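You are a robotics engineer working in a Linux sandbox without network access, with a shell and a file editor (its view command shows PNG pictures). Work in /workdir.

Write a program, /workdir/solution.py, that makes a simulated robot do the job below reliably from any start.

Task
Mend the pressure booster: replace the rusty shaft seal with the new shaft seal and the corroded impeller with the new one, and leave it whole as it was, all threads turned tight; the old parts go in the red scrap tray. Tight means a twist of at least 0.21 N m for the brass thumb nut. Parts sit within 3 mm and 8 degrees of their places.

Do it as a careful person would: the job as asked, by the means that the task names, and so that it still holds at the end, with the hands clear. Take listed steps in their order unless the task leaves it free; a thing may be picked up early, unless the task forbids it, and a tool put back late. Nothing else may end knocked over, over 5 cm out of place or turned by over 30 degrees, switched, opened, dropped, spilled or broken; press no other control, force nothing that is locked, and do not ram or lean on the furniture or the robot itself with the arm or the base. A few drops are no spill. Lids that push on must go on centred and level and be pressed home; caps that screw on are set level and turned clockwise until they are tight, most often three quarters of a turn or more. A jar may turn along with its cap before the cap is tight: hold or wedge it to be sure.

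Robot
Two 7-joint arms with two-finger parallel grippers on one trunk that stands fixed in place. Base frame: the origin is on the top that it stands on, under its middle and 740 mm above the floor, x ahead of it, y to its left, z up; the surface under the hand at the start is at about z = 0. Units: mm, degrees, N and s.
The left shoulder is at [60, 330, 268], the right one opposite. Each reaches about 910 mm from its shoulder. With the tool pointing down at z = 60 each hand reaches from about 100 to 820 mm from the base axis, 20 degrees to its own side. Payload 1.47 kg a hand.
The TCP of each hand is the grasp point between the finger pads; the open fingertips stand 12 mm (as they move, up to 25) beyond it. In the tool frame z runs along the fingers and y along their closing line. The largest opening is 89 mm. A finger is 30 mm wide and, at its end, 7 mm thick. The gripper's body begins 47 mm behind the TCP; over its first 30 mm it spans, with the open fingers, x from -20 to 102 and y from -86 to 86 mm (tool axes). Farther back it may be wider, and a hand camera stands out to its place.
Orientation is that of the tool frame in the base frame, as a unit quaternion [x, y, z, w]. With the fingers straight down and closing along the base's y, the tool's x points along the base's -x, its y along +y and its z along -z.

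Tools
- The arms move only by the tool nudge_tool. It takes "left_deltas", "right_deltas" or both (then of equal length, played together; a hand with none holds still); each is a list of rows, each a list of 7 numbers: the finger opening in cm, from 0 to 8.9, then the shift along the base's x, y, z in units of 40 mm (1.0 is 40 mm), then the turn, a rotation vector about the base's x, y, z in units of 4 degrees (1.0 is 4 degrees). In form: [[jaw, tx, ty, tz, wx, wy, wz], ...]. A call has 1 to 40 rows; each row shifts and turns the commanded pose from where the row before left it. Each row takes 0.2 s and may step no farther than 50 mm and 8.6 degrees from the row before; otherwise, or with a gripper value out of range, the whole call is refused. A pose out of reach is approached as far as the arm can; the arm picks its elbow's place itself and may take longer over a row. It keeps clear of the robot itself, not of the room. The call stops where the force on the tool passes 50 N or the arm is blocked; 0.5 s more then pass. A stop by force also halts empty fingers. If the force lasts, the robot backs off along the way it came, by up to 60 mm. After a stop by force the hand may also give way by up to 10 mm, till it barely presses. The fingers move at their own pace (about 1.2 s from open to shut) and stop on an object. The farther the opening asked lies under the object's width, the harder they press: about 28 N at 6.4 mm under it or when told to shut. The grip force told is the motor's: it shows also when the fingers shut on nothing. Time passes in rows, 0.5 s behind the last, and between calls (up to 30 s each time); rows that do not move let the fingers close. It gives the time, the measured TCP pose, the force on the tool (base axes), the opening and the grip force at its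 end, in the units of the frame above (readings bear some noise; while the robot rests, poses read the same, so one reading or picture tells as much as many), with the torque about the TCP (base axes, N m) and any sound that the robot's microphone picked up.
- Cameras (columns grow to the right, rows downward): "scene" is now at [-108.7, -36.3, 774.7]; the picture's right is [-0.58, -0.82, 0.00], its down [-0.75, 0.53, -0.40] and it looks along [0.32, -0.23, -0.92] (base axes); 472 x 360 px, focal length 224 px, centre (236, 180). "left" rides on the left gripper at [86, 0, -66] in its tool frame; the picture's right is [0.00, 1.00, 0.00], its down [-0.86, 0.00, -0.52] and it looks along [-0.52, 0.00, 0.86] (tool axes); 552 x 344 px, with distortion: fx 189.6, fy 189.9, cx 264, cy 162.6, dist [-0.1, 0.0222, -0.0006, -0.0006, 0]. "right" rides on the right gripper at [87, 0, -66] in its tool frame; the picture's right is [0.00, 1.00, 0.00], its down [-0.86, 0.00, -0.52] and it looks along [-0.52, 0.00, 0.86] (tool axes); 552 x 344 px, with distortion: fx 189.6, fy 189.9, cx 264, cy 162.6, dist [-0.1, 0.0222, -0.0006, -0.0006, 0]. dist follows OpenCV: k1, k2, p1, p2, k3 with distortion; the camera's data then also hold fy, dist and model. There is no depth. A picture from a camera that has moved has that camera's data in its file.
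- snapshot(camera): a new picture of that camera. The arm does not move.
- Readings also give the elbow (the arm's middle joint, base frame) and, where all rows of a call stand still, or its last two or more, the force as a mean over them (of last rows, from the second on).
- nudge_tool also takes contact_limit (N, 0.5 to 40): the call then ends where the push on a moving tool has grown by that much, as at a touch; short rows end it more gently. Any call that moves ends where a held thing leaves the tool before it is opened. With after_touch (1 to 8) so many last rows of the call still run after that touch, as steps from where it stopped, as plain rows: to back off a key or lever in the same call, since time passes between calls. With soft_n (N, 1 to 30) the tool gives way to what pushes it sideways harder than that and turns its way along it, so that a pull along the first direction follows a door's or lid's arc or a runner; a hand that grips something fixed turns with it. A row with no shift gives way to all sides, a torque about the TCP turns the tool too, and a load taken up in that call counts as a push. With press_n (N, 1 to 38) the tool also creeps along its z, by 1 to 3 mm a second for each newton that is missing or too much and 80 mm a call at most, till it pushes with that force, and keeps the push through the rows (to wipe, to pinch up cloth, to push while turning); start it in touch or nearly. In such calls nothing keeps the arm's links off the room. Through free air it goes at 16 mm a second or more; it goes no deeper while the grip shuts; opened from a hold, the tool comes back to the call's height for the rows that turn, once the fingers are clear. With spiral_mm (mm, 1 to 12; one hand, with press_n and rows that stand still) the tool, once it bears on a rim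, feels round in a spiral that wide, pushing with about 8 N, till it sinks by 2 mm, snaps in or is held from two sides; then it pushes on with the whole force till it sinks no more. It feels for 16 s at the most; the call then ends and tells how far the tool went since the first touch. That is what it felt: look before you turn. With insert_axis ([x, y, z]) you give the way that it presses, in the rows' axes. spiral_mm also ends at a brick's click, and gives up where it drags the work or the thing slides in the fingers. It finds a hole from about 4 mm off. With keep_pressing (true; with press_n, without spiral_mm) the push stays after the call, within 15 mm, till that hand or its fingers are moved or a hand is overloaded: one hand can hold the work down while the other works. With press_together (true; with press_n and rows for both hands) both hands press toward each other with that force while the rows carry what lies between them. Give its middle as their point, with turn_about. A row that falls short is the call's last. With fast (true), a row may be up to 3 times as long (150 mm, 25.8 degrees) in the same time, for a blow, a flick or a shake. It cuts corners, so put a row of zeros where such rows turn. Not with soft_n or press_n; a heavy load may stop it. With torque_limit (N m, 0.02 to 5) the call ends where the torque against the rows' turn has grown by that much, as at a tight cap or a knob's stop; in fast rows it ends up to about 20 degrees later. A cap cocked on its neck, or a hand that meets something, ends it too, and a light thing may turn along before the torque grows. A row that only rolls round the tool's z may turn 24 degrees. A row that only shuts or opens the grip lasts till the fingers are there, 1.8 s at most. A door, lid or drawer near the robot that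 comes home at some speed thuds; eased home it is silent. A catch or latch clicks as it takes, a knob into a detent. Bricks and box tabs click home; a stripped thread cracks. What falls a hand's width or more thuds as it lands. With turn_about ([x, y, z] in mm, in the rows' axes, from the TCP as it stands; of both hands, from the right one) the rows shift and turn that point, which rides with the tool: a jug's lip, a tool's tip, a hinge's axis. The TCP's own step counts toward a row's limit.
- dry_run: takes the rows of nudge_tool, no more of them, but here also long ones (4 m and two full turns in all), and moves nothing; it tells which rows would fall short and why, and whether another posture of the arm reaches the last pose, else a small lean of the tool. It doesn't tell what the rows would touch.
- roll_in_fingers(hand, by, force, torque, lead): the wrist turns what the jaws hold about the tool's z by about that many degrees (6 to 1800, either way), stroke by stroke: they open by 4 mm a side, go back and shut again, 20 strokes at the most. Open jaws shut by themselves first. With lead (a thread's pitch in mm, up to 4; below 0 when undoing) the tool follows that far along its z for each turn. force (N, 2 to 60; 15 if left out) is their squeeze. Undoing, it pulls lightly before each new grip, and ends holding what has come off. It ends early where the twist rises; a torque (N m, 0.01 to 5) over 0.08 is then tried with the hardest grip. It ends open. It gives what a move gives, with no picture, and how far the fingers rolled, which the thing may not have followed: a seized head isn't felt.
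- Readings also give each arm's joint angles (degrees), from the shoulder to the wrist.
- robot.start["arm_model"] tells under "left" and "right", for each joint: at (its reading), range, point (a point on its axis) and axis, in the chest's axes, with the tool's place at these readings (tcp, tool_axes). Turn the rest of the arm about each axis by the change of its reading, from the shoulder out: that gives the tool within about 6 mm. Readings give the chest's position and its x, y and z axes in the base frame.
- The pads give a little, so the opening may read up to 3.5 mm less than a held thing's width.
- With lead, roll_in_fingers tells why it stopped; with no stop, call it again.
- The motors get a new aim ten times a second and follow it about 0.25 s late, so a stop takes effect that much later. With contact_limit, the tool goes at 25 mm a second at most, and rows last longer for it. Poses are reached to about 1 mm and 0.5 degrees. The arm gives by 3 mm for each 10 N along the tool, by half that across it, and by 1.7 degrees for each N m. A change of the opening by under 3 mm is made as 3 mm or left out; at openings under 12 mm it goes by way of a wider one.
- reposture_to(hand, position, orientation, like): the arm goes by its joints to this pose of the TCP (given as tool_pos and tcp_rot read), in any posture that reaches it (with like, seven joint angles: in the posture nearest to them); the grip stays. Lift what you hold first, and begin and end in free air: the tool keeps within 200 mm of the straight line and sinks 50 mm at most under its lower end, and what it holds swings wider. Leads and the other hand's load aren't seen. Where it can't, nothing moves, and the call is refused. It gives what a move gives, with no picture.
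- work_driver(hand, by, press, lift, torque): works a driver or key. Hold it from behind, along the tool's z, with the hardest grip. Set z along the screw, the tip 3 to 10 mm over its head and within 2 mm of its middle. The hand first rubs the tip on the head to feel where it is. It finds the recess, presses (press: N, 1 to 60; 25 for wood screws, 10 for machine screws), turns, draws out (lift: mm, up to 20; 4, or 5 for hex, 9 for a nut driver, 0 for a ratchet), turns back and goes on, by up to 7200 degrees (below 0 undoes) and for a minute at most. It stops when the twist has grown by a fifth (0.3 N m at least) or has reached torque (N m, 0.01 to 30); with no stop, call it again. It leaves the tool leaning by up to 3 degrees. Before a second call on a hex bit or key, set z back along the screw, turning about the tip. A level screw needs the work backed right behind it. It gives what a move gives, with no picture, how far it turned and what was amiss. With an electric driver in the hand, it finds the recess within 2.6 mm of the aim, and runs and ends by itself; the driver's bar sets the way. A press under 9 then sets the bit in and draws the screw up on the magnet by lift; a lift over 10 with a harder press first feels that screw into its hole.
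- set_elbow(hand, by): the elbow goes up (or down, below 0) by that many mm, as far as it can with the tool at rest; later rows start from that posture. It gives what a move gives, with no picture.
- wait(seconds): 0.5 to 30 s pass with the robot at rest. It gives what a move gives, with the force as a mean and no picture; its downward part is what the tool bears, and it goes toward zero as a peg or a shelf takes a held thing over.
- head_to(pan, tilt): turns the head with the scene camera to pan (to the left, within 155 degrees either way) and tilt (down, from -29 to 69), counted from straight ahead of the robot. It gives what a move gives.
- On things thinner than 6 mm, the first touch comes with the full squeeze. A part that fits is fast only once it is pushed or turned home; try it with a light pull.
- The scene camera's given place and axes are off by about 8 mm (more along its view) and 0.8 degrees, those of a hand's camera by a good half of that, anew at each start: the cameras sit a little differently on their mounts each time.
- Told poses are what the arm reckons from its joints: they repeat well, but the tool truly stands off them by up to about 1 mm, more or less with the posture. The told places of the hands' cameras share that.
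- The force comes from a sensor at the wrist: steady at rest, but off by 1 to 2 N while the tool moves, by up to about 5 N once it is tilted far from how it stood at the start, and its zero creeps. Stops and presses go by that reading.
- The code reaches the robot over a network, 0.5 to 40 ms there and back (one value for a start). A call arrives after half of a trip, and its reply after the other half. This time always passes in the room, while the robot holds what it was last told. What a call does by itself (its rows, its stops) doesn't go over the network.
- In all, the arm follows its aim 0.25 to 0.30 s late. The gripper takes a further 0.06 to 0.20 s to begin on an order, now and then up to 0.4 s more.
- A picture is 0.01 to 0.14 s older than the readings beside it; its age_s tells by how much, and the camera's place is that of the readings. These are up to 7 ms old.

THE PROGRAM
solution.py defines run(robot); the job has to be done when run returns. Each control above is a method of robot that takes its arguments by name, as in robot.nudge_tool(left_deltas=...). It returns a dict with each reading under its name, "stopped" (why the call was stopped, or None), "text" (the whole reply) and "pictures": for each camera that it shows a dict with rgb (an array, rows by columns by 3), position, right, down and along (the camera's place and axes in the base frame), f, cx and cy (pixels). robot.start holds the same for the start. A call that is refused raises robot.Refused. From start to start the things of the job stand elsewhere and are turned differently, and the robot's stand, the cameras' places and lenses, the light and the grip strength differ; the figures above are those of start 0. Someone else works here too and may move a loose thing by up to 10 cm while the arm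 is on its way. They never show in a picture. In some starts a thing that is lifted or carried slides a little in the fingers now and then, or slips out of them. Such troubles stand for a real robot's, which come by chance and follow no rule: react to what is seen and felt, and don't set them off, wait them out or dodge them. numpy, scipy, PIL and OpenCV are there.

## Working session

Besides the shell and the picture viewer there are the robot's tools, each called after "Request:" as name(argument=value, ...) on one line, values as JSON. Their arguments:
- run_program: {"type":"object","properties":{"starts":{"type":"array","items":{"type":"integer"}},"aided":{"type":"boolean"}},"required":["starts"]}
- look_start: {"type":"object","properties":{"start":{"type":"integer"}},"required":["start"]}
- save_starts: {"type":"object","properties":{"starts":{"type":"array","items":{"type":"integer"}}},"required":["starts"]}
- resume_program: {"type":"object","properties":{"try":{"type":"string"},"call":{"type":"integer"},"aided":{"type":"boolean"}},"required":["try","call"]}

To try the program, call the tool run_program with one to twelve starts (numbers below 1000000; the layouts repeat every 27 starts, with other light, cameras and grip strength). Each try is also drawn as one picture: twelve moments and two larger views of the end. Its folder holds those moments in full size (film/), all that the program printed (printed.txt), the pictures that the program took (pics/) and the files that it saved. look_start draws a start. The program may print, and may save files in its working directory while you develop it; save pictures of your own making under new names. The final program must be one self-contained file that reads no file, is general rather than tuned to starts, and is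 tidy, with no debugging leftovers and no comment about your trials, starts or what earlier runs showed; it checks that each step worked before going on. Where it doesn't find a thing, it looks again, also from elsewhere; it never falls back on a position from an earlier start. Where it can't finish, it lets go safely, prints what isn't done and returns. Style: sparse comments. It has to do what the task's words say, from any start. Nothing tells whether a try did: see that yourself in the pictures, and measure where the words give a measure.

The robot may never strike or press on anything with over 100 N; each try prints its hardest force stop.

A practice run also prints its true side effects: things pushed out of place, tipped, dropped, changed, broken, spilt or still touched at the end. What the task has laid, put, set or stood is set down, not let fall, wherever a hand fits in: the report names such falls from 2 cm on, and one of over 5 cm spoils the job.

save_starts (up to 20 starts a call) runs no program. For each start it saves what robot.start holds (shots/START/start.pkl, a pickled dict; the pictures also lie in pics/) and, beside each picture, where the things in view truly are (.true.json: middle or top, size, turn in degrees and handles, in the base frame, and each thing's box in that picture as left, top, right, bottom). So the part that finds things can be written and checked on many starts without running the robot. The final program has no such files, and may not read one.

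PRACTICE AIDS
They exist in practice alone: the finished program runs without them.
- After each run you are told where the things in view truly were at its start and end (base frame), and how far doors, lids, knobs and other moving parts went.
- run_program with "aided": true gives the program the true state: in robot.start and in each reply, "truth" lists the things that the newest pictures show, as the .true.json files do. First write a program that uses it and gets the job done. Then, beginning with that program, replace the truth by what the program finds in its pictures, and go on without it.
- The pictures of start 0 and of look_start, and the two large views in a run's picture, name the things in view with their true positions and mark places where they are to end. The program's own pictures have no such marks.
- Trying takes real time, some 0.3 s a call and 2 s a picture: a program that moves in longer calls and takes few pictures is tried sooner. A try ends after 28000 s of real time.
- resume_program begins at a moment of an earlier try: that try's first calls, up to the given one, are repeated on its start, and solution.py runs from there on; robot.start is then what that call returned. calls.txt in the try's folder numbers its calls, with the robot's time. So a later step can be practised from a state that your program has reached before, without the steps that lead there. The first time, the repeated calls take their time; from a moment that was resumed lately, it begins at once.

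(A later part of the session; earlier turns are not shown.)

```bash
cd /workdir; cat > summ.py <<'E'
import json,pickle
for s in range(27):
    d=pickle.load(open(f'shots/{s}/start.pkl','rb'))
    t=json.load(open(f'shots/{s}/pics/000_scene.true.json'))['things']
    print('==',s,d['left_tool_pos'],d['right_tool_pos'],d['head pan, tilt'],d['chest position'])
    for x in t:
        print('   ',x['name'],x.get('centre',x.get('top')),x['size'],x['yaw'],x.get('foot_top_z'), {k:v for k,v in x.items() if k not in('name','centre','top','size','yaw','foot_top_z','box','tilt')} or '')
E
python3 summ.py
```

```text
== 0 [318.5, -34.2, 417.7] [331.9, -495.9, 424.3] [-35.3, 66.7] [-0.0, 0.1, 268.0]
    new shaft seal [71.0, 56.0, 11.0] [28.0, 27.0, 22.0] 44.0 [0.0, 22.0] 
    new impeller [201.0, 73.0, 10.0] [72.0, 72.0, 20.0] 143.0 [0.0, 20.0] 
    booster casing [147.0, -120.0, 152.0] [133.0, 150.0, 80.0] -90.0 [112.0, 192.0] 
    brass thumb nut [210.0, -120.0, 172.0] [28.0, 28.0, 15.0] -90.0 [164.0, 179.0] 
    brass thumb nut [120.0, -65.0, 172.0] [28.0, 28.0, 15.0] -90.0 [164.0, 179.0] 
    brass thumb nut [120.0, -175.0, 172.0] [28.0, 28.0, 15.0] -90.0 [164.0, 179.0] 
    pump scrap [160.0, -513.0, 4.0] [114.0, 164.0] -91.0 None 
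    booster leaflet [438.0, 147.0, 133.0] [420.0, 193.0, 265.0] -81.0 [0.0, 265.0] 
    blue float [378.0, -340.0, 21.0] [36.0, 36.0, 42.0] -79.0 [0.0, 42.0] 
    grey nozzle strip [378.0, -620.0, 8.0] [156.0, 28.0, 15.0] -76.0 [0.0, 15.0] 
== 1 [385.3, -70.6, 364.9] [345.6, -458.2, 406.1] [-30.9, 65.9] [-0.1, 0.0, 268.0]
    new shaft seal [228.0, 27.0, 11.0] [28.0, 27.0, 22.0] -150.0 [0.0, 22.0] 
    new impeller [176.0, 145.0, 10.0] [72.0, 72.0, 20.0] 157.0 [0.0, 20.0] 
    booster casing [147.0, -120.0, 152.0] [133.0, 150.0, 80.0] -90.0 [112.0, 192.0] 
    brass thumb nut [210.0, -120.0, 172.0] [28.0, 28.0, 15.0] -90.0 [164.0, 179.0] 
    brass thumb nut [120.0, -65.0, 172.0] [28.0, 28.0, 15.0] -90.0 [164.0, 179.0] 
    brass thumb nut [120.0, -175.0, 172.0] [28.0, 28.0, 15.0] -90.0 [164.0, 179.0] 
    booster leaflet [443.0, 161.0, 133.0] [420.0, 193.0, 265.0] -93.0 [0.0, 265.0] 
    blue nozzle strip [478.0, -200.0, 8.0] [156.0, 28.0, 15.0] -92.0 [0.0, 15.0] 
    blue float [378.0, -340.0, 21.0] [36.0, 36.0, 42.0] -79.0 [0.0, 42.0] 
    grey nozzle strip [378.0, -620.0, 8.0] [156.0, 28.0, 15.0] -76.0 [0.0, 15.0] 
== 2 [378.4, 470.5, 374.0] [319.1, 28.0, 416.6] [8.8, 68.2] [-0.1, 0.0, 268.0]
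    new shaft seal [271.0, 332.0, 11.0] [28.0, 27.0, 22.0] -15.0 [0.0, 22.0] 
    new impeller [152.0, 24.0, 10.0] [72.0, 72.0, 20.0] 147.0 [0.0, 20.0] 
    booster casing [147.0, 180.0, 152.0] [133.0, 150.0, 80.0] -90.0 [112.0, 192.0] 
    brass thumb nut [210.0, 180.0, 172.0] [28.0, 28.0, 15.0] -90.0 [164.0, 179.0] 
    brass thumb nut [120.0, 235.0, 172.0] [28.0, 28.0, 15.0] -90.0 [164.0, 179.0] 
    brass thumb nut [120.0, 125.0, 172.0] [28.0, 28.0, 15.0] -90.0 [164.0, 179.0] 
    pump scrap [200.0, -203.0, 4.0] [114.0, 164.0] -101.0 None 
    booster leaflet [455.0, 421.0, 133.0] [420.0, 193.0, 265.0] -91.0 [0.0, 265.0] 
    blue float [378.0, -40.0, 21.0] [36.0, 36.0, 42.0] -79.0 [0.0, 42.0] 
    blue nozzle strip [478.0, 100.0, 8.0] [156.0, 28.0, 15.0] -92.0 [0.0, 15.0] 
== 3 [387.5, 494.5, 426.6] [316.8, 46.9, 386.1] [29.7, 71.6] [0.2, -0.1, 268.1]
    new shaft seal [259.0, -124.0, 11.0] [28.0, 27.0, 22.0] -175.0 [0.0, 22.0] 
    new impeller [103.0, -147.0, 10.0] [72.0, 72.0, 20.0] 134.0 [0.0, 20.0] 
    booster casing [103.0, 170.0, 152.0] [133.0, 150.0, 80.0] 90.0 [112.0, 192.0] 
    brass thumb nut [40.0, 170.0, 172.0] [28.0, 28.0, 15.0] 90.0 [164.0, 179.0] 
    brass thumb nut [130.0, 115.0, 172.0] [28.0, 28.0, 15.0] 90.0 [164.0, 179.0] 
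    brass thumb nut [130.0, 225.0, 172.0] [28.0, 28.0, 15.0] 90.0 [164.0, 179.0] 
    pump scrap [11.0, 494.0, 4.0] [114.0, 164.0] 88.0 None 
== 4 [372.1, 483.3, 458.4] [391.1, 18.8, 403.4] [32.6, 67.2] [0.1, 0.1, 267.9]
    new shaft seal [126.0, -145.0, 11.0] [28.0, 27.0, 22.0] 91.0 [0.0, 22.0] 
    new impeller [136.0, -60.0, 10.0] [72.0, 72.0, 20.0] 30.0 [0.0, 20.0] 
    booster casing [153.0, 120.0, 152.0] [133.0, 150.0, 80.0] 90.0 [112.0, 192.0] 
    brass thumb nut [90.0, 120.0, 172.0] [28.0, 28.0, 15.0] 90.0 [164.0, 179.0] 
    brass thumb nut [180.0, 65.0, 172.0] [28.0, 28.0, 15.0] 90.0 [164.0, 179.0] 
    brass thumb nut [180.0, 175.0, 172.0] [28.0, 28.0, 15.0] 90.0 [164.0, 179.0] 
    pump scrap [241.0, 492.0, 4.0] [114.0, 164.0] 121.0 None 
== 5 [397.4, 514.1, 368.3] [391.9, 1.7, 429.5] [6.4, 63.4] [-0.1, 0.1, 267.9]
    new impeller [274.0, 341.0, 10.0] [72.0, 72.0, 20.0] -9.0 [0.0, 20.0] 
    booster casing [147.0, 180.0, 152.0] [133.0, 150.0, 80.0] -90.0 [112.0, 192.0] 
    brass thumb nut [210.0, 180.0, 172.0] [28.0, 28.0, 15.0] -90.0 [164.0, 179.0] 
    brass thumb nut [120.0, 235.0, 172.0] [28.0, 28.0, 15.0] -90.0 [164.0, 179.0] 
    brass thumb nut [120.0, 125.0, 172.0] [28.0, 28.0, 15.0] -90.0 [164.0, 179.0] 
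    pump scrap [208.0, -179.0, 4.0] [114.0, 164.0] -93.0 None 
    booster leaflet [466.0, 413.0, 133.0] [420.0, 193.0, 265.0] -89.0 [0.0, 265.0] 
    blue float [378.0, -40.0, 21.0] [36.0, 36.0, 42.0] -79.0 [0.0, 42.0] 
    blue nozzle strip [478.0, 100.0, 8.0] [156.0, 28.0, 15.0] -92.0 [0.0, 15.0] 
== 6 [315.7, -54.7, 379.6] [327.0, -329.7, 379.7] [-27.4, 68.8] [0.1, -0.2, 267.8]
    new shaft seal [121.0, 44.0, 11.0] [28.0, 27.0, 22.0] -18.0 [0.0, 22.0] 
    new impeller [4.0, 166.0, 10.0] [72.0, 72.0, 20.0] 146.0 [0.0, 20.0] 
    booster casing [147.0, -120.0, 152.0] [133.0, 150.0, 80.0] -90.0 [112.0, 192.0] 
    brass thumb nut [210.0, -120.0, 172.0] [28.0, 28.0, 15.0] -90.0 [164.0, 179.0] 
    brass thumb nut [120.0, -65.0, 172.0] [28.0, 28.0, 15.0] -90.0 [164.0, 179.0] 
    brass thumb nut [120.0, -175.0, 172.0] [28.0, 28.0, 15.0] -90.0 [164.0, 179.0] 
    pump scrap [176.0, -480.0, 4.0] [114.0, 164.0] -84.0 None 
    blue float [378.0, -340.0, 21.0] [36.0, 36.0, 42.0] -79.0 [0.0, 42.0] 
    booster leaflet [328.0, 238.0, 133.0] [420.0, 193.0, 265.0] -95.0 [0.0, 265.0] 
    blue nozzle strip [478.0, -200.0, 8.0] [156.0, 28.0, 15.0] -92.0 [0.0, 15.0] 
    red scrap tray [176.0, -480.0, 14.0] [120.0, 170.0, 28.0] -84.0 [0.0, 28.0] 
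== 7 [319.5, -23.8, 465.2] [336.9, -498.7, 412.2] [-48.1, 62.2] [0.0, 0.1, 268.0]
    new shaft seal [219.0, -92.0, 11.0] [28.0, 27.0, 22.0] -173.0 [0.0, 22.0] 
    new impeller [108.0, 12.0, 10.0] [72.0, 72.0, 20.0] -1.0 [0.0, 20.0] 
    booster casing [97.0, -170.0, 152.0] [133.0, 150.0, 80.0] -90.0 [112.0, 192.0] 
    brass thumb nut [160.0, -170.0, 172.0] [28.0, 28.0, 15.0] -90.0 [164.0, 179.0] 
    brass thumb nut [70.0, -115.0, 172.0] [28.0, 28.0, 15.0] -90.0 [164.0, 179.0] 
    brass thumb nut [70.0, -225.0, 172.0] [28.0, 28.0, 15.0] -90.0 [164.0, 179.0] 
    pump scrap [50.0, -569.0, 4.0] [114.0, 164.0] -104.0 None 
    booster leaflet [377.0, 84.0, 133.0] [420.0, 193.0, 265.0] -92.0 [0.0, 265.0] 
    blue float [328.0, -390.0, 21.0] [36.0, 36.0, 42.0] -79.0 [0.0, 42.0] 
    grey nozzle strip [328.0, -670.0, 8.0] [156.0, 28.0, 15.0] -76.0 [0.0, 15.0] 
== 8 [258.7, 292.8, 467.3] [389.3, -43.2, 452.8] [4.4, 68.4] [-0.1, -0.1, 268.0]
    new shaft seal [275.0, 150.0, 11.0] [28.0, 27.0, 22.0] -173.0 [0.0, 22.0] 
    new impeller [240.0, 325.0, 10.0] [72.0, 72.0, 20.0] -26.0 [0.0, 20.0] 
    booster casing [147.0, 80.0, 152.0] [133.0, 150.0, 80.0] -90.0 [112.0, 192.0] 
    brass thumb nut [210.0, 80.0, 172.0] [28.0, 28.0, 15.0] -90.0 [164.0, 179.0] 
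    brass thumb nut [120.0, 135.0, 172.0] [28.0, 28.0, 15.0] -90.0 [164.0, 179.0] 
    brass thumb nut [120.0, 25.0, 172.0] [28.0, 28.0, 15.0] -90.0 [164.0, 179.0] 
    pump scrap [178.0, -149.0, 4.0] [114.0, 164.0] -78.0 None 
    booster leaflet [443.0, 337.0, 133.0] [420.0, 193.0, 265.0] -95.0 [0.0, 265.0] 
    blue float [378.0, -140.0, 21.0] [36.0, 36.0, 42.0] -79.0 [0.0, 42.0] 
== 9 [371.5, 394.0, 372.7] [391.6, 9.3, 390.0] [18.9, 68.4] [-0.1, 0.1, 268.0]
    new shaft seal [111.0, 24.0, 11.0] [28.0, 27.0, 22.0] 146.0 [0.0, 22.0] 
    new impeller [218.0, 412.0, 10.0] [72.0, 72.0, 20.0] 73.0 [0.0, 20.0] 
    booster casing [147.0, 180.0, 152.0] [133.0, 150.0, 80.0] -90.0 [112.0, 192.0] 
    brass thumb nut [210.0, 180.0, 172.0] [28.0, 28.0, 15.0] -90.0 [164.0, 179.0] 
    brass thumb nut [120.0, 235.0, 172.0] [28.0, 28.0, 15.0] -90.0 [164.0, 179.0] 
    brass thumb nut [120.0, 125.0, 172.0] [28.0, 28.0, 15.0] -90.0 [164.0, 179.0] 
    pump scrap [220.0, -205.0, 4.0] [114.0, 164.0] -89.0 None 
    booster leaflet [432.0, 448.0, 133.0] [420.0, 193.0, 265.0] -74.0 [0.0, 265.0] 
    blue float [378.0, -40.0, 21.0] [36.0, 36.0, 42.0] -79.0 [0.0, 42.0] 
    blue nozzle strip [478.0, 100.0, 8.0] [156.0, 28.0, 15.0] -92.0 [0.0, 15.0] 
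== 10 [316.7, -49.7, 379.3] [355.0, -446.0, 366.2] [-19.2, 67.0] [-0.1, 0.2, 268.0]
    new impeller [185.0, 225.0, 10.0] [72.0, 72.0, 20.0] 136.0 [0.0, 20.0] 
    booster casing [147.0, -120.0, 152.0] [133.0, 150.0, 80.0] -90.0 [112.0, 192.0] 
    brass thumb nut [210.0, -120.0, 172.0] [28.0, 28.0, 15.0] -90.0 [164.0, 179.0] 
    brass thumb nut [120.0, -65.0, 172.0] [28.0, 28.0, 15.0] -90.0 [164.0, 179.0] 
    brass thumb nut [120.0, -175.0, 172.0] [28.0, 28.0, 15.0] -90.0 [164.0, 179.0] 
    blue float [378.0, -340.0, 21.0] [36.0, 36.0, 42.0] -79.0 [0.0, 42.0] 
    booster leaflet [415.0, 142.0, 133.0] [420.0, 193.0, 265.0] -79.0 [0.0, 265.0] 
    grey nozzle strip [378.0, -620.0, 8.0] [156.0, 28.0, 15.0] -76.0 [0.0, 15.0] 
    blue nozzle strip [478.0, -200.0, 8.0] [156.0, 28.0, 15.0] -92.0 [0.0, 15.0] 
== 11 [391.1, -11.0, 417.9] [368.4, -512.1, 391.5] [-55.5, 68.8] [-0.0, -0.1, 267.8]
    new shaft seal [270.0, -84.0, 11.0] [28.0, 27.0, 22.0] -178.0 [0.0, 22.0] 
    new impeller [79.0, 91.0, 10.0] [72.0, 72.0, 20.0] 10.0 [0.0, 20.0] 
    booster casing [97.0, -170.0, 152.0] [133.0, 150.0, 80.0] -90.0 [112.0, 192.0] 
    brass thumb nut [160.0, -170.0, 172.0] [28.0, 28.0, 15.0] -90.0 [164.0, 179.0] 
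    brass thumb nut [70.0, -115.0, 172.0] [28.0, 28.0, 15.0] -90.0 [164.0, 179.0] 
    brass thumb nut [70.0, -225.0, 172.0] [28.0, 28.0, 15.0] -90.0 [164.0, 179.0] 
    pump scrap [23.0, -500.0, 4.0] [114.0, 164.0] -59.0 None 
    booster leaflet [422.0, 76.0, 133.0] [420.0, 193.0, 265.0] -83.0 [0.0, 265.0] 
    blue float [328.0, -390.0, 21.0] [36.0, 36.0, 42.0] -79.0 [0.0, 42.0] 
    grey nozzle strip [328.0, -670.0, 8.0] [156.0, 28.0, 15.0] -76.0 [0.0, 15.0] 
== 12 [319.1, -29.2, 376.3] [376.9, -492.5, 440.8] [-37.1, 65.1] [0.1, 0.1, 268.0]
    new shaft seal [231.0, -159.0, 11.0] [28.0, 27.0, 22.0] -76.0 [0.0, 22.0] 
    new impeller [126.0, 21.0, 10.0] [72.0, 72.0, 20.0] -40.0 [0.0, 20.0] 
    booster casing [97.0, -170.0, 152.0] [133.0, 150.0, 80.0] -90.0 [112.0, 192.0] 
    brass thumb nut [160.0, -170.0, 172.0] [28.0, 28.0, 15.0] -90.0 [164.0, 179.0] 
    brass thumb nut [70.0, -115.0, 172.0] [28.0, 28.0, 15.0] -90.0 [164.0, 179.0] 
    brass thumb nut [70.0, -225.0, 172.0] [28.0, 28.0, 15.0] -90.0 [164.0, 179.0] 
    pump scrap [17.0, -528.0, 4.0] [114.0, 164.0] -121.0 None 
    booster leaflet [427.0, 71.0, 133.0] [420.0, 193.0, 265.0] -83.0 [0.0, 265.0] 
    blue float [328.0, -390.0, 21.0] [36.0, 36.0, 42.0] -79.0 [0.0, 42.0] 
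    blue nozzle strip [428.0, -250.0, 8.0] [156.0, 28.0, 15.0] -92.0 [0.0, 15.0] 
== 13 [319.9, -18.4, 448.3] [383.9, -414.5, 436.5] [-37.8, 68.8] [0.1, -0.1, 268.3]
    new shaft seal [265.0, -6.0, 11.0] [28.0, 27.0, 22.0] 75.0 [0.0, 22.0] 
    new impeller [187.0, 125.0, 10.0] [72.0, 72.0, 20.0] -143.0 [0.0, 20.0] 
    booster casing [147.0, -120.0, 152.0] [133.0, 150.0, 80.0] -90.0 [112.0, 192.0] 
    brass thumb nut [210.0, -120.0, 172.0] [28.0, 28.0, 15.0] -90.0 [164.0, 179.0] 
    brass thumb nut [120.0, -65.0, 172.0] [28.0, 28.0, 15.0] -90.0 [164.0, 179.0] 
    brass thumb nut [120.0, -175.0, 172.0] [28.0, 28.0, 15.0] -90.0 [164.0, 179.0] 
    pump scrap [50.0, -514.0, 4.0] [114.0, 164.0] -101.0 None 
    booster leaflet [406.0, 139.0, 133.0] [420.0, 193.0, 265.0] -89.0 [0.0, 265.0] 
    blue float [378.0, -340.0, 21.0] [36.0, 36.0, 42.0] -79.0 [0.0, 42.0] 
== 14 [320.2, -7.2, 456.8] [376.4, -389.1, 469.1] [-34.3, 70.4] [-0.0, -0.0, 267.9]
    new shaft seal [236.0, 17.0, 11.0] [28.0, 27.0, 22.0] 133.0 [0.0, 22.0] 
    new impeller [78.0, 152.0, 10.0] [72.0, 72.0, 20.0] 142.0 [0.0, 20.0] 
    booster casing [147.0, -120.0, 152.0] [133.0, 150.0, 80.0] -90.0 [112.0, 192.0] 
    brass thumb nut [210.0, -120.0, 172.0] [28.0, 28.0, 15.0] -90.0 [164.0, 179.0] 
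    brass thumb nut [120.0, -65.0, 172.0] [28.0, 28.0, 15.0] -90.0 [164.0, 179.0] 
    brass thumb nut [120.0, -175.0, 172.0] [28.0, 28.0, 15.0] -90.0 [164.0, 179.0] 
    booster leaflet [421.0, 157.0, 133.0] [420.0, 193.0, 265.0] -86.0 [0.0, 265.0] 
== 15 [391.9, 9.8, 394.8] [305.4, -245.0, 467.2] [-3.6, 69.2] [-0.1, 0.0, 268.0]
    new shaft seal [270.0, -75.0, 11.0] [28.0, 27.0, 22.0] 172.0 [0.0, 22.0] 
    new impeller [184.0, -273.0, 10.0] [72.0, 72.0, 20.0] 67.0 [0.0, 20.0] 
    booster casing [153.0, -80.0, 152.0] [133.0, 150.0, 80.0] 90.0 [112.0, 192.0] 
    brass thumb nut [90.0, -80.0, 172.0] [28.0, 28.0, 15.0] 90.0 [164.0, 179.0] 
    brass thumb nut [180.0, -135.0, 172.0] [28.0, 28.0, 15.0] 90.0 [164.0, 179.0] 
    brass thumb nut [180.0, -25.0, 172.0] [28.0, 28.0, 15.0] 90.0 [164.0, 179.0] 
    pump scrap [144.0, 152.0, 4.0] [114.0, 164.0] 99.0 None 
== 16 [316.5, -47.9, 396.9] [330.2, -439.9, 468.3] [-51.7, 64.9] [-0.1, 0.1, 268.1]
    new shaft seal [73.0, -57.0, 11.0] [28.0, 27.0, 22.0] -86.0 [0.0, 22.0] 
    new impeller [179.0, 31.0, 10.0] [72.0, 72.0, 20.0] -69.0 [0.0, 20.0] 
    booster casing [97.0, -170.0, 152.0] [133.0, 150.0, 80.0] -90.0 [112.0, 192.0] 
    brass thumb nut [160.0, -170.0, 172.0] [28.0, 28.0, 15.0] -90.0 [164.0, 179.0] 
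    brass thumb nut [70.0, -115.0, 172.0] [28.0, 28.0, 15.0] -90.0 [164.0, 179.0] 
    brass thumb nut [70.0, -225.0, 172.0] [28.0, 28.0, 15.0] -90.0 [164.0, 179.0] 
    pump scrap [-8.0, -553.0, 4.0] [114.0, 164.0] -82.0 None 
    booster leaflet [386.0, 64.0, 133.0] [420.0, 193.0, 265.0] -93.0 [0.0, 265.0] 
    blue float [328.0, -390.0, 21.0] [36.0, 36.0, 42.0] -79.0 [0.0, 42.0] 
== 17 [332.5, 441.4, 453.1] [315.6, 58.5, 402.2] [6.9, 65.7] [-0.1, 0.0, 268.1]
    new shaft seal [30.0, 189.0, 11.0] [28.0, 27.0, 22.0] 41.0 [0.0, 22.0] 
    new impeller [254.0, 325.0, 10.0] [72.0, 72.0, 20.0] -59.0 [0.0, 20.0] 
    booster casing [147.0, 180.0, 152.0] [133.0, 150.0, 80.0] -90.0 [112.0, 192.0] 
    brass thumb nut [210.0, 180.0, 172.0] [28.0, 28.0, 15.0] -90.0 [164.0, 179.0] 
    brass thumb nut [120.0, 235.0, 172.0] [28.0, 28.0, 15.0] -90.0 [164.0, 179.0] 
    brass thumb nut [120.0, 125.0, 172.0] [28.0, 28.0, 15.0] -90.0 [164.0, 179.0] 
    pump scrap [218.0, -162.0, 4.0] [114.0, 164.0] -118.0 None 
    booster leaflet [451.0, 416.0, 133.0] [420.0, 193.0, 265.0] -84.0 [0.0, 265.0] 
    blue float [378.0, -40.0, 21.0] [36.0, 36.0, 42.0] -79.0 [0.0, 42.0] 
    blue nozzle strip [478.0, 100.0, 8.0] [156.0, 28.0, 15.0] -92.0 [0.0, 15.0] 
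== 18 [368.5, 537.7, 388.7] [318.6, 33.7, 436.6] [3.1, 62.1] [0.1, 0.1, 268.1]
    new shaft seal [198.0, 363.0, 11.0] [28.0, 27.0, 22.0] 67.0 [0.0, 22.0] 
    new impeller [293.0, 111.0, 10.0] [72.0, 72.0, 20.0] -3.0 [0.0, 20.0] 
    booster casing [147.0, 180.0, 152.0] [133.0, 150.0, 80.0] -90.0 [112.0, 192.0] 
    brass thumb nut [210.0, 180.0, 172.0] [28.0, 28.0, 15.0] -90.0 [164.0, 179.0] 
    brass thumb nut [120.0, 235.0, 172.0] [28.0, 28.0, 15.0] -90.0 [164.0, 179.0] 
    brass thumb nut [120.0, 125.0, 172.0] [28.0, 28.0, 15.0] -90.0 [164.0, 179.0] 
    pump scrap [231.0, -182.0, 4.0] [114.0, 164.0] -77.0 None 
    booster leaflet [360.0, 529.0, 133.0] [420.0, 193.0, 265.0] -88.0 [0.0, 265.0] 
    blue float [378.0, -40.0, 21.0] [36.0, 36.0, 42.0] -79.0 [0.0, 42.0] 
== 19 [361.5, 520.6, 362.5] [386.9, 62.2, 340.9] [12.6, 70.8] [-0.1, 0.1, 268.0]
    new shaft seal [302.0, 122.0, 11.0] [28.0, 27.0, 22.0] 171.0 [0.0, 22.0] 
    new impeller [172.0, 384.0, 10.0] [72.0, 72.0, 20.0] 177.0 [0.0, 20.0] 
    booster casing [147.0, 180.0, 152.0] [133.0, 150.0, 80.0] -90.0 [112.0, 192.0] 
    brass thumb nut [210.0, 180.0, 172.0] [28.0, 28.0, 15.0] -90.0 [164.0, 179.0] 
    brass thumb nut [120.0, 235.0, 172.0] [28.0, 28.0, 15.0] -90.0 [164.0, 179.0] 
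    brass thumb nut [120.0, 125.0, 172.0] [28.0, 28.0, 15.0] -90.0 [164.0, 179.0] 
    pump scrap [101.0, -183.0, 4.0] [114.0, 164.0] -96.0 None 
    booster leaflet [354.0, 494.0, 133.0] [420.0, 193.0, 265.0] -83.0 [0.0, 265.0] 
    blue float [378.0, -40.0, 21.0] [36.0, 36.0, 42.0] -79.0 [0.0, 42.0] 
    blue nozzle strip [478.0, 100.0, 8.0] [156.0, 28.0, 15.0] -92.0 [0.0, 15.0] 
== 20 [319.6, -21.9, 456.3] [347.7, -439.8, 439.6] [-22.3, 70.4] [0.1, -0.0, 268.1]
    new shaft seal [44.0, 198.0, 11.0] [28.0, 27.0, 22.0] 150.0 [0.0, 22.0] 
    new impeller [226.0, 49.0, 10.0] [72.0, 72.0, 20.0] -32.0 [0.0, 20.0] 
    booster casing [147.0, -120.0, 152.0] [133.0, 150.0, 80.0] -90.0 [112.0, 192.0] 
    brass thumb nut [210.0, -120.0, 172.0] [28.0, 28.0, 15.0] -90.0 [164.0, 179.0] 
    brass thumb nut [120.0, -65.0, 172.0] [28.0, 28.0, 15.0] -90.0 [164.0, 179.0] 
    brass thumb nut [120.0, -175.0, 172.0] [28.0, 28.0, 15.0] -90.0 [164.0, 179.0] 
    pump scrap [187.0, -495.0, 4.0] [114.0, 164.0] -108.0 None 
    blue float [378.0, -340.0, 21.0] [36.0, 36.0, 42.0] -79.0 [0.0, 42.0] 
    booster leaflet [445.0, 170.0, 133.0] [420.0, 193.0, 265.0] -97.0 [0.0, 265.0] 
== 21 [315.2, -55.0, 415.4] [289.7, -418.7, 404.5] [-31.8, 64.5] [-0.1, 0.1, 267.9]
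    new shaft seal [166.0, 42.0, 11.0] [28.0, 27.0, 22.0] 34.0 [0.0, 22.0] 
    new impeller [318.0, -207.0, 10.0] [72.0, 72.0, 20.0] -174.0 [0.0, 20.0] 
    booster casing [147.0, -120.0, 152.0] [133.0, 150.0, 80.0] -90.0 [112.0, 192.0] 
    brass thumb nut [210.0, -120.0, 172.0] [28.0, 28.0, 15.0] -90.0 [164.0, 179.0] 
    brass thumb nut [120.0, -65.0, 172.0] [28.0, 28.0, 15.0] -90.0 [164.0, 179.0] 
    brass thumb nut [120.0, -175.0, 172.0] [28.0, 28.0, 15.0] -90.0 [164.0, 179.0] 
    pump scrap [177.0, -523.0, 4.0] [114.0, 164.0] -122.0 None 
    booster leaflet [435.0, 139.0, 133.0] [420.0, 193.0, 265.0] -75.0 [0.0, 265.0] 
    blue float [378.0, -340.0, 21.0] [36.0, 36.0, 42.0] -79.0 [0.0, 42.0] 
    red scrap tray [177.0, -523.0, 14.0] [120.0, 170.0, 28.0] -122.0 [0.0, 28.0] 
== 22 [314.2, -62.0, 400.2] [375.5, -473.3, 446.4] [-58.9, 68.8] [0.0, 0.0, 268.2]
    new shaft seal [91.0, 49.0, 11.0] [28.0, 27.0, 22.0] -37.0 [0.0, 22.0] 
    new impeller [206.0, -58.0, 10.0] [72.0, 72.0, 20.0] 106.0 [0.0, 20.0] 
    booster casing [97.0, -170.0, 152.0] [133.0, 150.0, 80.0] -90.0 [112.0, 192.0] 
    brass thumb nut [160.0, -170.0, 172.0] [28.0, 28.0, 15.0] -90.0 [164.0, 179.0] 
    brass thumb nut [70.0, -115.0, 172.0] [28.0, 28.0, 15.0] -90.0 [164.0, 179.0] 
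    brass thumb nut [70.0, -225.0, 172.0] [28.0, 28.0, 15.0] -90.0 [164.0, 179.0] 
    pump scrap [27.0, -545.0, 4.0] [114.0, 164.0] -70.0 None 
    booster leaflet [427.0, 70.0, 133.0] [420.0, 193.0, 265.0] -95.0 [0.0, 265.0] 
    blue float [328.0, -390.0, 21.0] [36.0, 36.0, 42.0] -79.0 [0.0, 42.0] 
== 23 [397.1, 505.9, 439.5] [384.9, 69.1, 339.2] [29.7, 69.2] [-0.0, 0.1, 268.0]
    new shaft seal [217.0, 296.0, 11.0] [28.0, 27.0, 22.0] 81.0 [0.0, 22.0] 
    booster casing [147.0, 180.0, 152.0] [133.0, 150.0, 80.0] -90.0 [112.0, 192.0] 
    brass thumb nut [210.0, 180.0, 172.0] [28.0, 28.0, 15.0] -90.0 [164.0, 179.0] 
    brass thumb nut [120.0, 235.0, 172.0] [28.0, 28.0, 15.0] -90.0 [164.0, 179.0] 
    brass thumb nut [120.0, 125.0, 172.0] [28.0, 28.0, 15.0] -90.0 [164.0, 179.0] 
    pump scrap [192.0, -95.0, 4.0] [114.0, 164.0] -95.0 None 
    blue float [378.0, -40.0, 21.0] [36.0, 36.0, 42.0] -79.0 [0.0, 42.0] 
    blue nozzle strip [478.0, 100.0, 8.0] [156.0, 28.0, 15.0] -92.0 [0.0, 15.0] 
    booster leaflet [470.0, 435.0, 133.0] [420.0, 193.0, 265.0] -91.0 [0.0, 265.0] 
    red scrap tray [192.0, -95.0, 14.0] [120.0, 170.0, 28.0] -95.0 [0.0, 28.0] 
== 24 [391.9, -11.2, 374.8] [341.4, -384.8, 461.7] [-5.6, 60.6] [0.1, -0.0, 267.9]
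    new shaft seal [113.0, -44.0, 11.0] [28.0, 27.0, 22.0] 129.0 [0.0, 22.0] 
    new impeller [271.0, -312.0, 10.0] [72.0, 72.0, 20.0] -12.0 [0.0, 20.0] 
    booster casing [153.0, -180.0, 152.0] [133.0, 150.0, 80.0] 90.0 [112.0, 192.0] 
    brass thumb nut [90.0, -180.0, 172.0] [28.0, 28.0, 15.0] 90.0 [164.0, 179.0] 
    brass thumb nut [180.0, -235.0, 172.0] [28.0, 28.0, 15.0] 90.0 [164.0, 179.0] 
    brass thumb nut [180.0, -125.0, 172.0] [28.0, 28.0, 15.0] 90.0 [164.0, 179.0] 
    pump scrap [226.0, 178.0, 4.0] [114.0, 164.0] 74.0 None 
    red scrap tray [226.0, 178.0, 14.0] [120.0, 170.0, 28.0] 74.0 [0.0, 28.0] 
== 25 [319.3, -25.6, 408.7] [394.9, -452.8, 457.3] [-35.8, 70.7] [-0.1, 0.1, 268.1]
    new shaft seal [110.0, 28.0, 11.0] [28.0, 27.0, 22.0] -35.0 [0.0, 22.0] 
    new impeller [3.0, 123.0, 10.0] [72.0, 72.0, 20.0] 167.0 [0.0, 20.0] 
    booster casing [147.0, -120.0, 152.0] [133.0, 150.0, 80.0] -90.0 [112.0, 192.0] 
    brass thumb nut [210.0, -120.0, 172.0] [28.0, 28.0, 15.0] -90.0 [164.0, 179.0] 
    brass thumb nut [120.0, -65.0, 172.0] [28.0, 28.0, 15.0] -90.0 [164.0, 179.0] 
    brass thumb nut [120.0, -175.0, 172.0] [28.0, 28.0, 15.0] -90.0 [164.0, 179.0] 
    pump scrap [137.0, -476.0, 4.0] [114.0, 164.0] -97.0 None 
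    booster leaflet [393.0, 152.0, 133.0] [420.0, 193.0, 265.0] -85.0 [0.0, 265.0] 
== 26 [386.7, 254.7, 413.6] [385.3, -70.2, 444.0] [-8.3, 69.3] [-0.0, -0.0, 268.0]
    new shaft seal [208.0, -30.0, 11.0] [28.0, 27.0, 22.0] -148.0 [0.0, 22.0] 
    new impeller [293.0, 220.0, 10.0] [72.0, 72.0, 20.0] -106.0 [0.0, 20.0] 
    booster casing [147.0, 80.0, 152.0] [133.0, 150.0, 80.0] -90.0 [112.0, 192.0] 
    brass thumb nut [210.0, 80.0, 172.0] [28.0, 28.0, 15.0] -90.0 [164.0, 179.0] 
    brass thumb nut [120.0, 135.0, 172.0] [28.0, 28.0, 15.0] -90.0 [164.0, 179.0] 
    brass thumb nut [120.0, 25.0, 172.0] [28.0, 28.0, 15.0] -90.0 [164.0, 179.0] 
    pump scrap [189.0, -167.0, 4.0] [114.0, 164.0] -115.0 None 
    booster leaflet [468.0, 327.0, 133.0] [420.0, 193.0, 265.0] -88.0 [0.0, 265.0] 
    blue float [378.0, -140.0, 21.0] [36.0, 36.0, 42.0] -79.0 [0.0, 42.0] 
```

```bash
cd /workdir; mkdir -p v; python3 -c "
import pickle,numpy as np,cv2
for name,rng in (('a',range(0,12)),('b',range(12,27))):
  ims=[]
  for s in rng:
    d=pickle.load(open(f'shots/{s}/start.pkl','rb'))
    im=d['pictures']['scene']['rgb'][:,:,::-1].copy()
    cv2.putText(im,str(s),(5,20),0,0.7,(0,255,255),2)
    ims.append(im)
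  while len(ims)%4: ims.append(ims[0]*0)
  cv2.imwrite(f'v/scenes_{name}.png',np.vstack([np.hstack(ims[i:i+4]) for i in range(0,len(ims),4)]))
"
```

```text
(no output)
```

View /workdir/v/scenes_a.png

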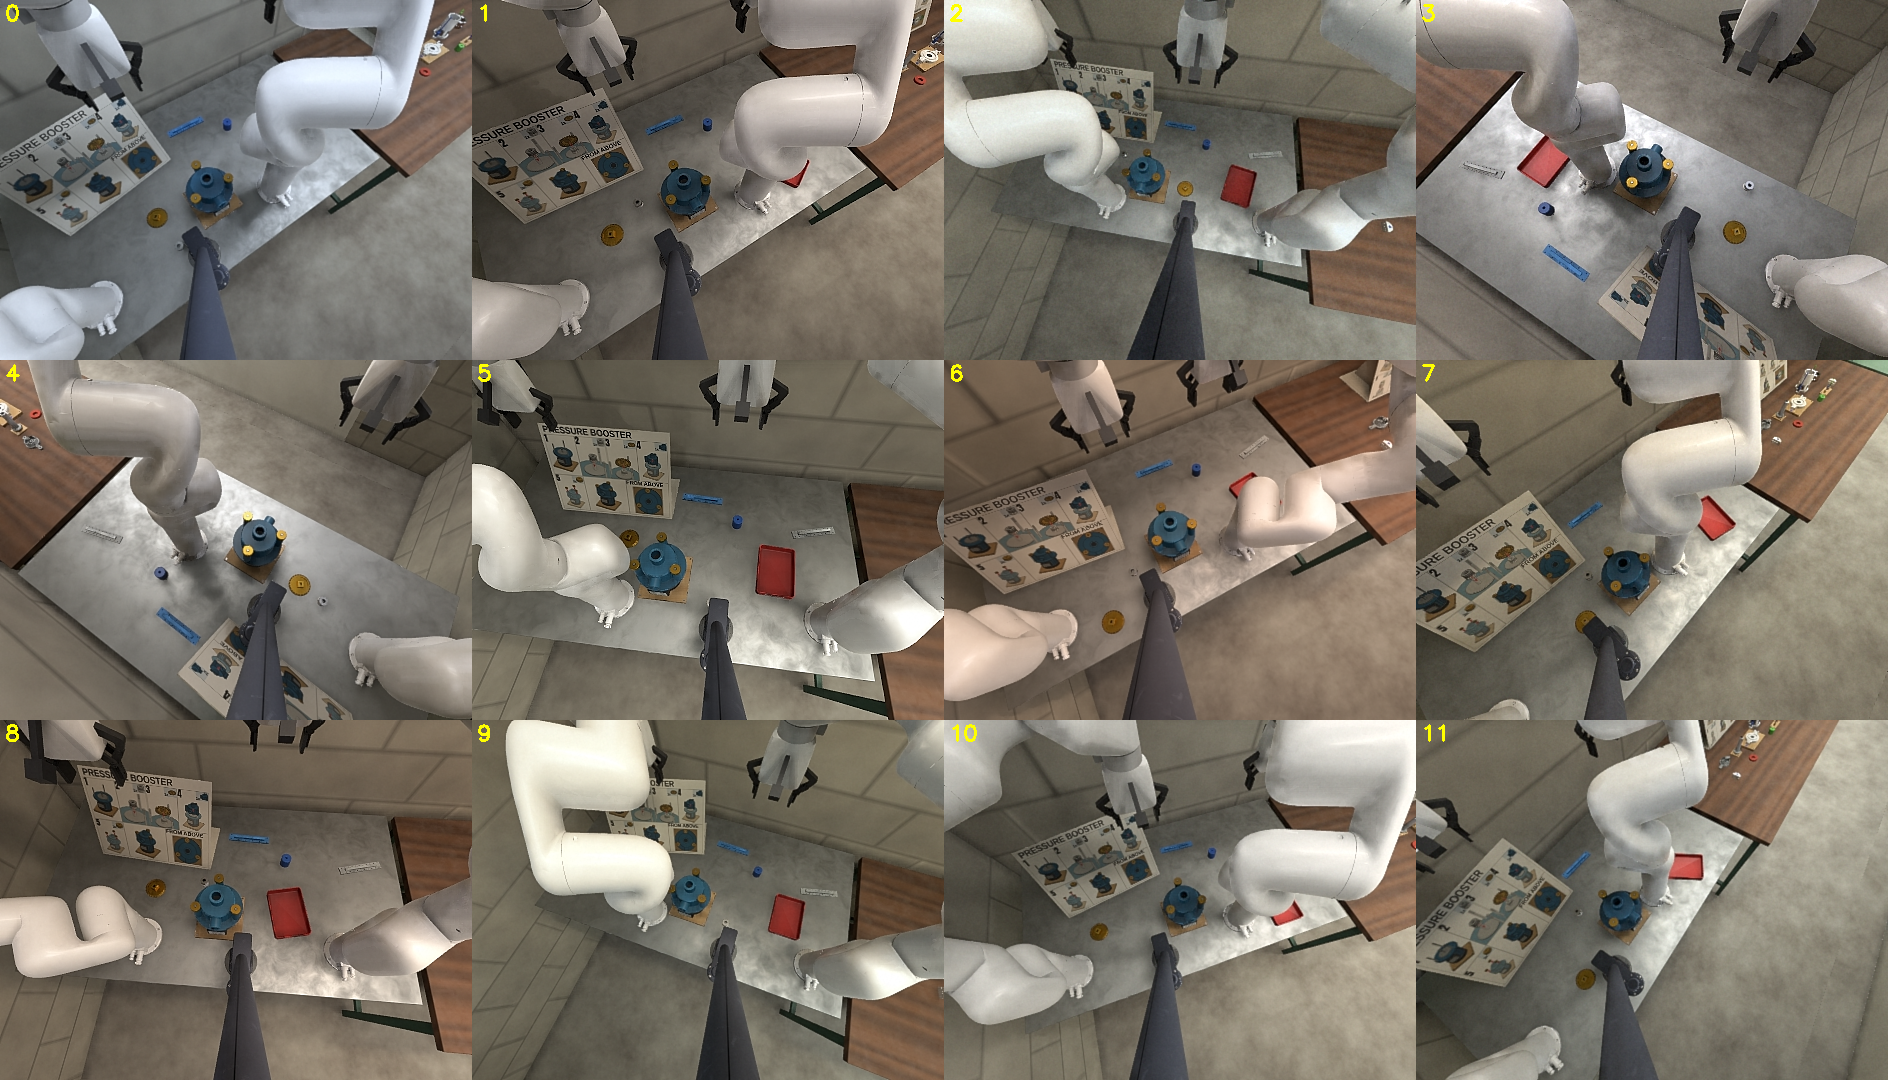

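View /workdir/v/scenes_b.png

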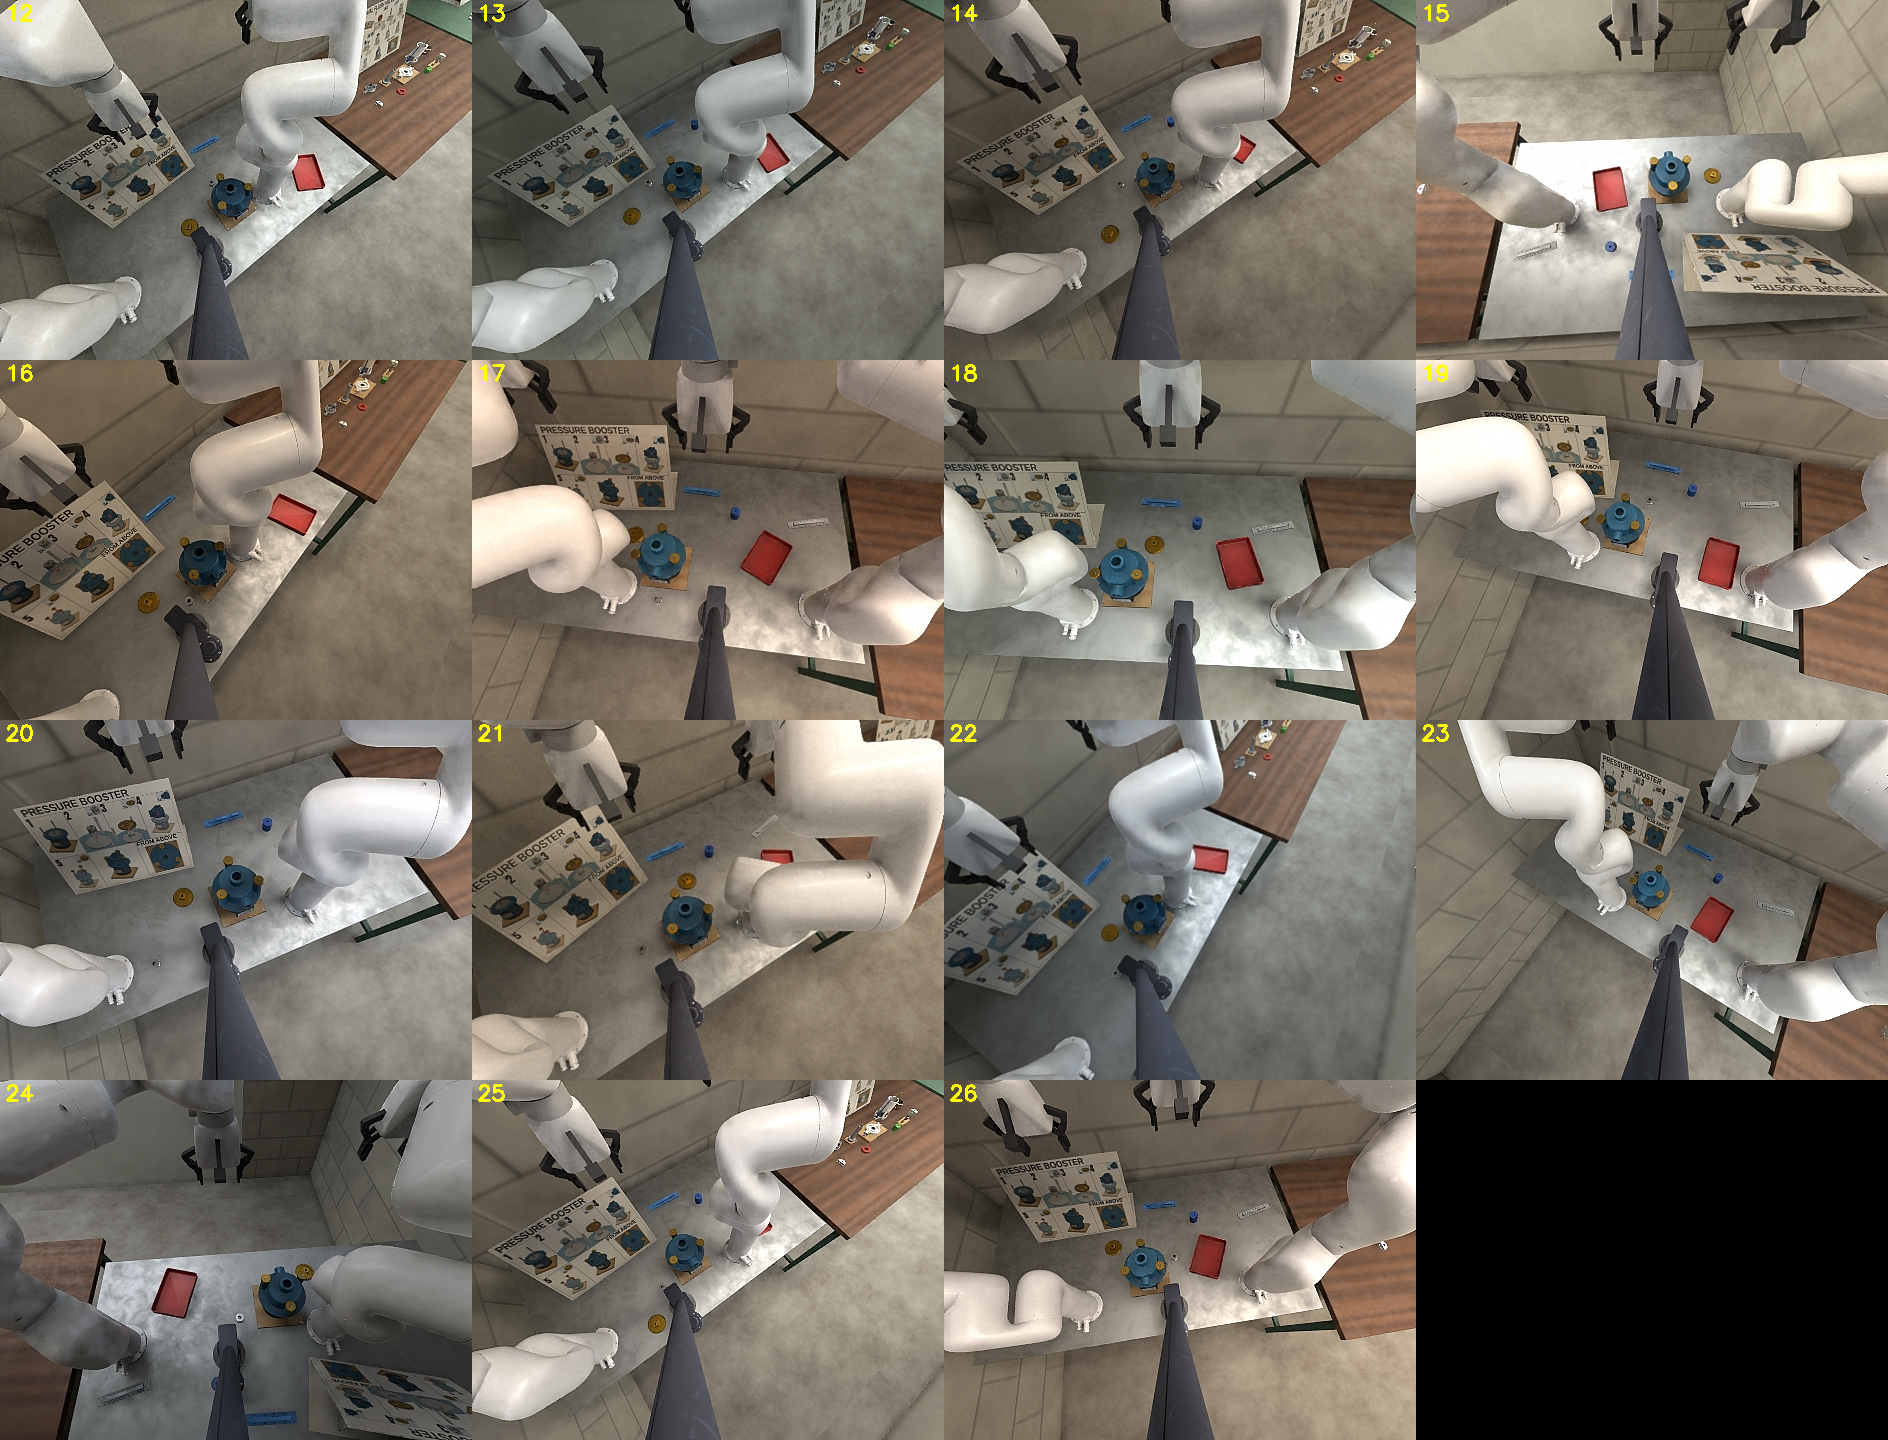

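```bash
cd /workdir; cat > solution.py <<'E'
import numpy as np, cv2
from scipy.spatial.transform import Rotation as Rot

def R_of(yaw, pitch=0):
    return Rot.from_euler('z', yaw, degrees=True) * Rot.from_euler('y', 180 + pitch, degrees=True)

class A:
    def __init__(s, robot):
        s.r = robot; s.st = robot.start
    def go(s, h, p, R, jaw=8.9, **kw):
        p0 = np.array(s.st[h + '_tool_pos']); R0 = Rot.from_quat(s.st[h + '_tcp_rot'])
        d = np.array(p, float) - p0; w = (R * R0.inv()).as_rotvec(degrees=True)
        n = int(max(1, np.ceil(np.linalg.norm(d) / 40), np.ceil(np.linalg.norm(w) / 8)))
        rows = [[jaw, *(d / n / 40), *(w / n / 4)]] * n
        s.st = s.r.nudge_tool(**{h + '_deltas': rows}, **kw)
        print(s.st['text'], list(s.st['pictures']) if s.st.get('pictures') else None)
        print('KEYS', list(s.st))

def run(robot):
    a = A(robot)
    print([m for m in dir(robot) if not m.startswith('_')])
    a.go('left', [330, 60, 330], R_of(10))
    a.go('left', [345, 135, 260], R_of(10, -25))
    a.go('left', [360, 235, 250], R_of(10, -25))
    a.go('left', [375, 135, 250], R_of(10, -25))
    a.go('left', [390, 35, 250], R_of(10, -25))
    a.go('left', [330, 35, 150], R_of(10, -10))
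    print(robot.snapshot(camera='left')['text'])
    print(robot.dry_run(left_deltas=[[8.9, -5, 0, 3, 0, 0, 0], [8.9, -3, 5, -3, 0, 0, 0]]))
E
```

```text
(no output)
```

Request:
run_program(starts=[0], aided=true)

```text
start 0: the program ran to its end; ended at 11 s after 8 calls; force stops 0; side effects: none; picture: runs/003_start0/film.png
truly, at the start (base frame, mm): new shaft seal middle [71.0, 56.0, 11.0], turned 44.0 degrees; new impeller middle [201.0, 73.0, 10.0], turned 143.0 degrees; booster casing middle [147.0, -120.0, 152.0], turned -90.0 degrees; brass thumb nut middle [210.0, -120.0, 172.0], turned -90.0 degrees; brass thumb nut middle [120.0, -65.0, 172.0], turned -90.0 degrees; brass thumb nut middle [120.0, -175.0, 172.0], turned -90.0 degrees; pump scrap top [160.0, -513.0, 4.0], turned -91.0 degrees; booster leaflet middle [438.0, 147.0, 133.0], turned -81.0 degrees; blue float middle [378.0, -340.0, 21.0], turned -79.0 degrees; grey nozzle strip middle [378.0, -620.0, 8.0], turned -76.0 degrees
truly, at the end (base frame, mm): new shaft seal middle [71.0, 56.0, 11.0], turned 44.0 degrees; new impeller middle [201.0, 73.0, 10.0], turned 143.0 degrees; booster casing middle [147.0, -120.0, 152.0], turned -90.0 degrees; brass thumb nut middle [210.0, -120.0, 172.0], turned -90.0 degrees; brass thumb nut middle [120.0, -65.0, 172.0], turned -90.0 degrees; brass thumb nut middle [120.0, -175.0, 172.0], turned -90.0 degrees; pump scrap top [160.0, -513.0, 4.0], turned -91.0 degrees; booster leaflet middle [438.0, 147.0, 133.0], turned -81.0 degrees; blue nozzle strip middle [478.0, -200.0, 8.0], turned -92.0 degrees; blue float middle [378.0, -340.0, 21.0], turned -79.0 degrees; grey nozzle strip middle [378.0, -620.0, 8.0], turned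 -76.0 degrees
tilt: [-35.3, 66.7]
hardest press of base, trunk or arm so far: 96 N
stops so far: 1 None
KEYS ['stopped', 'text', 't', 'left_tool_pos', 'left_tcp_rot', 'left_force', 'left_torque', 'left_finger_gap', 'left_gripper_force', 'left_joint angles', 'left_elbow', 'right_tool_pos', 'right_tcp_rot', 'right_force', 'right_torque', 'right_finger_gap', 'right_gripper_force', 'right_joint angles', 'right_elbow', "left joints allow a turn about the tool's z of", 'chest position', 'chest axes', 'head pan, tilt', 'hardest press of base, trunk or arm so far', 'stops so far', 'truth', 'pictures']
taken
{'stopped': None, 'text': "left hand would fall short: row 2 (row 2: the arm would meet the robot's body; short by 29.0 mm and 0.0 degrees; no clear posture reaches the last pose from here)", 'left hand would fall short': "row 2 (row 2: the arm would meet the robot's body; short by 29.0 mm and 0.0 degrees; no clear posture reaches the last pose from here)", 'truth': [{'name': 'new shaft seal', 'centre': [71.0, 56.0, 11.0], 'size': [28.0, 27.0, 22.0], 'yaw': 44.0, 'tilt': 0, 'foot_top_z': [0.0, 22.0]}, {'name': 'new impeller', 'centre': [201.0, 73.0, 10.0], 'size': [72.0, 72.0, 20.0], 'yaw': 143.0, 'tilt': 0, 'foot_top_z': [0.0, 20.0]}, {'name': 'booster casing', 'centre': [147.0, -120.0, 152.0], 'size': [133.0, 150.0, 80.0], 'yaw': -90.0, 'tilt': 0, 'foot_top_z': [112.0, 192.0]}, {'name': 'brass thumb nut', 'centre': [210.0, -120.0, 172.0], 'size': [28.0, 28.0, 15.0], 'yaw': -90.0, 'tilt': 0, 'foot_top_z': [164.0, 179.0]}, {'name': 'brass thumb nut', 'centre': [120.0, -65.0, 172.0], 'size': [28.0, 28.0, 15.0], 'yaw': -90.0, 'tilt': 0, 'foot_top_z': [164.0, 179.0]}, {'name': 'brass thumb nut', 'centre': [120.0, -175.0, 172.0], 'size': [28.0, 28.0, 15.0], 'yaw': -90.0, 'tilt':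 0, 'foot_top_z': [164.0, 179.0]}, {'name': 'pump scrap', 'top': [160.0, -513.0, 4.0], 'size': [114.0, 164.0], 'yaw': -91.0}, {'name': 'booster leaflet', 'centre': [438.0, 147.0, 133.0], 'size': [420.0, 193.0, 265.0], 'yaw': -81.0, 'tilt': 0, 'foot_top_z': [0.0, 265.0]}, {'name': 'blue nozzle strip', 'centre': [478.0, -200.0, 8.0], 'size': [156.0, 28.0, 15.0], 'yaw': -92.0, 'tilt': 0, 'foot_top_z': [0.0, 15.0]}, {'name': 'blue float', 'centre': [378.0, -340.0, 21.0], 'size': [36.0, 36.0, 42.0], 'yaw': -79.0, 'tilt': 0, 'foot_top_z': [0.0, 42.0]}, {'name': 'grey nozzle strip', 'centre': [378.0, -620.0, 8.0], 'size': [156.0, 28.0, 15.0], 'yaw': -76.0, 'tilt': 0, 'foot_top_z': [0.0, 15.0]}], 'pictures': {}}
```

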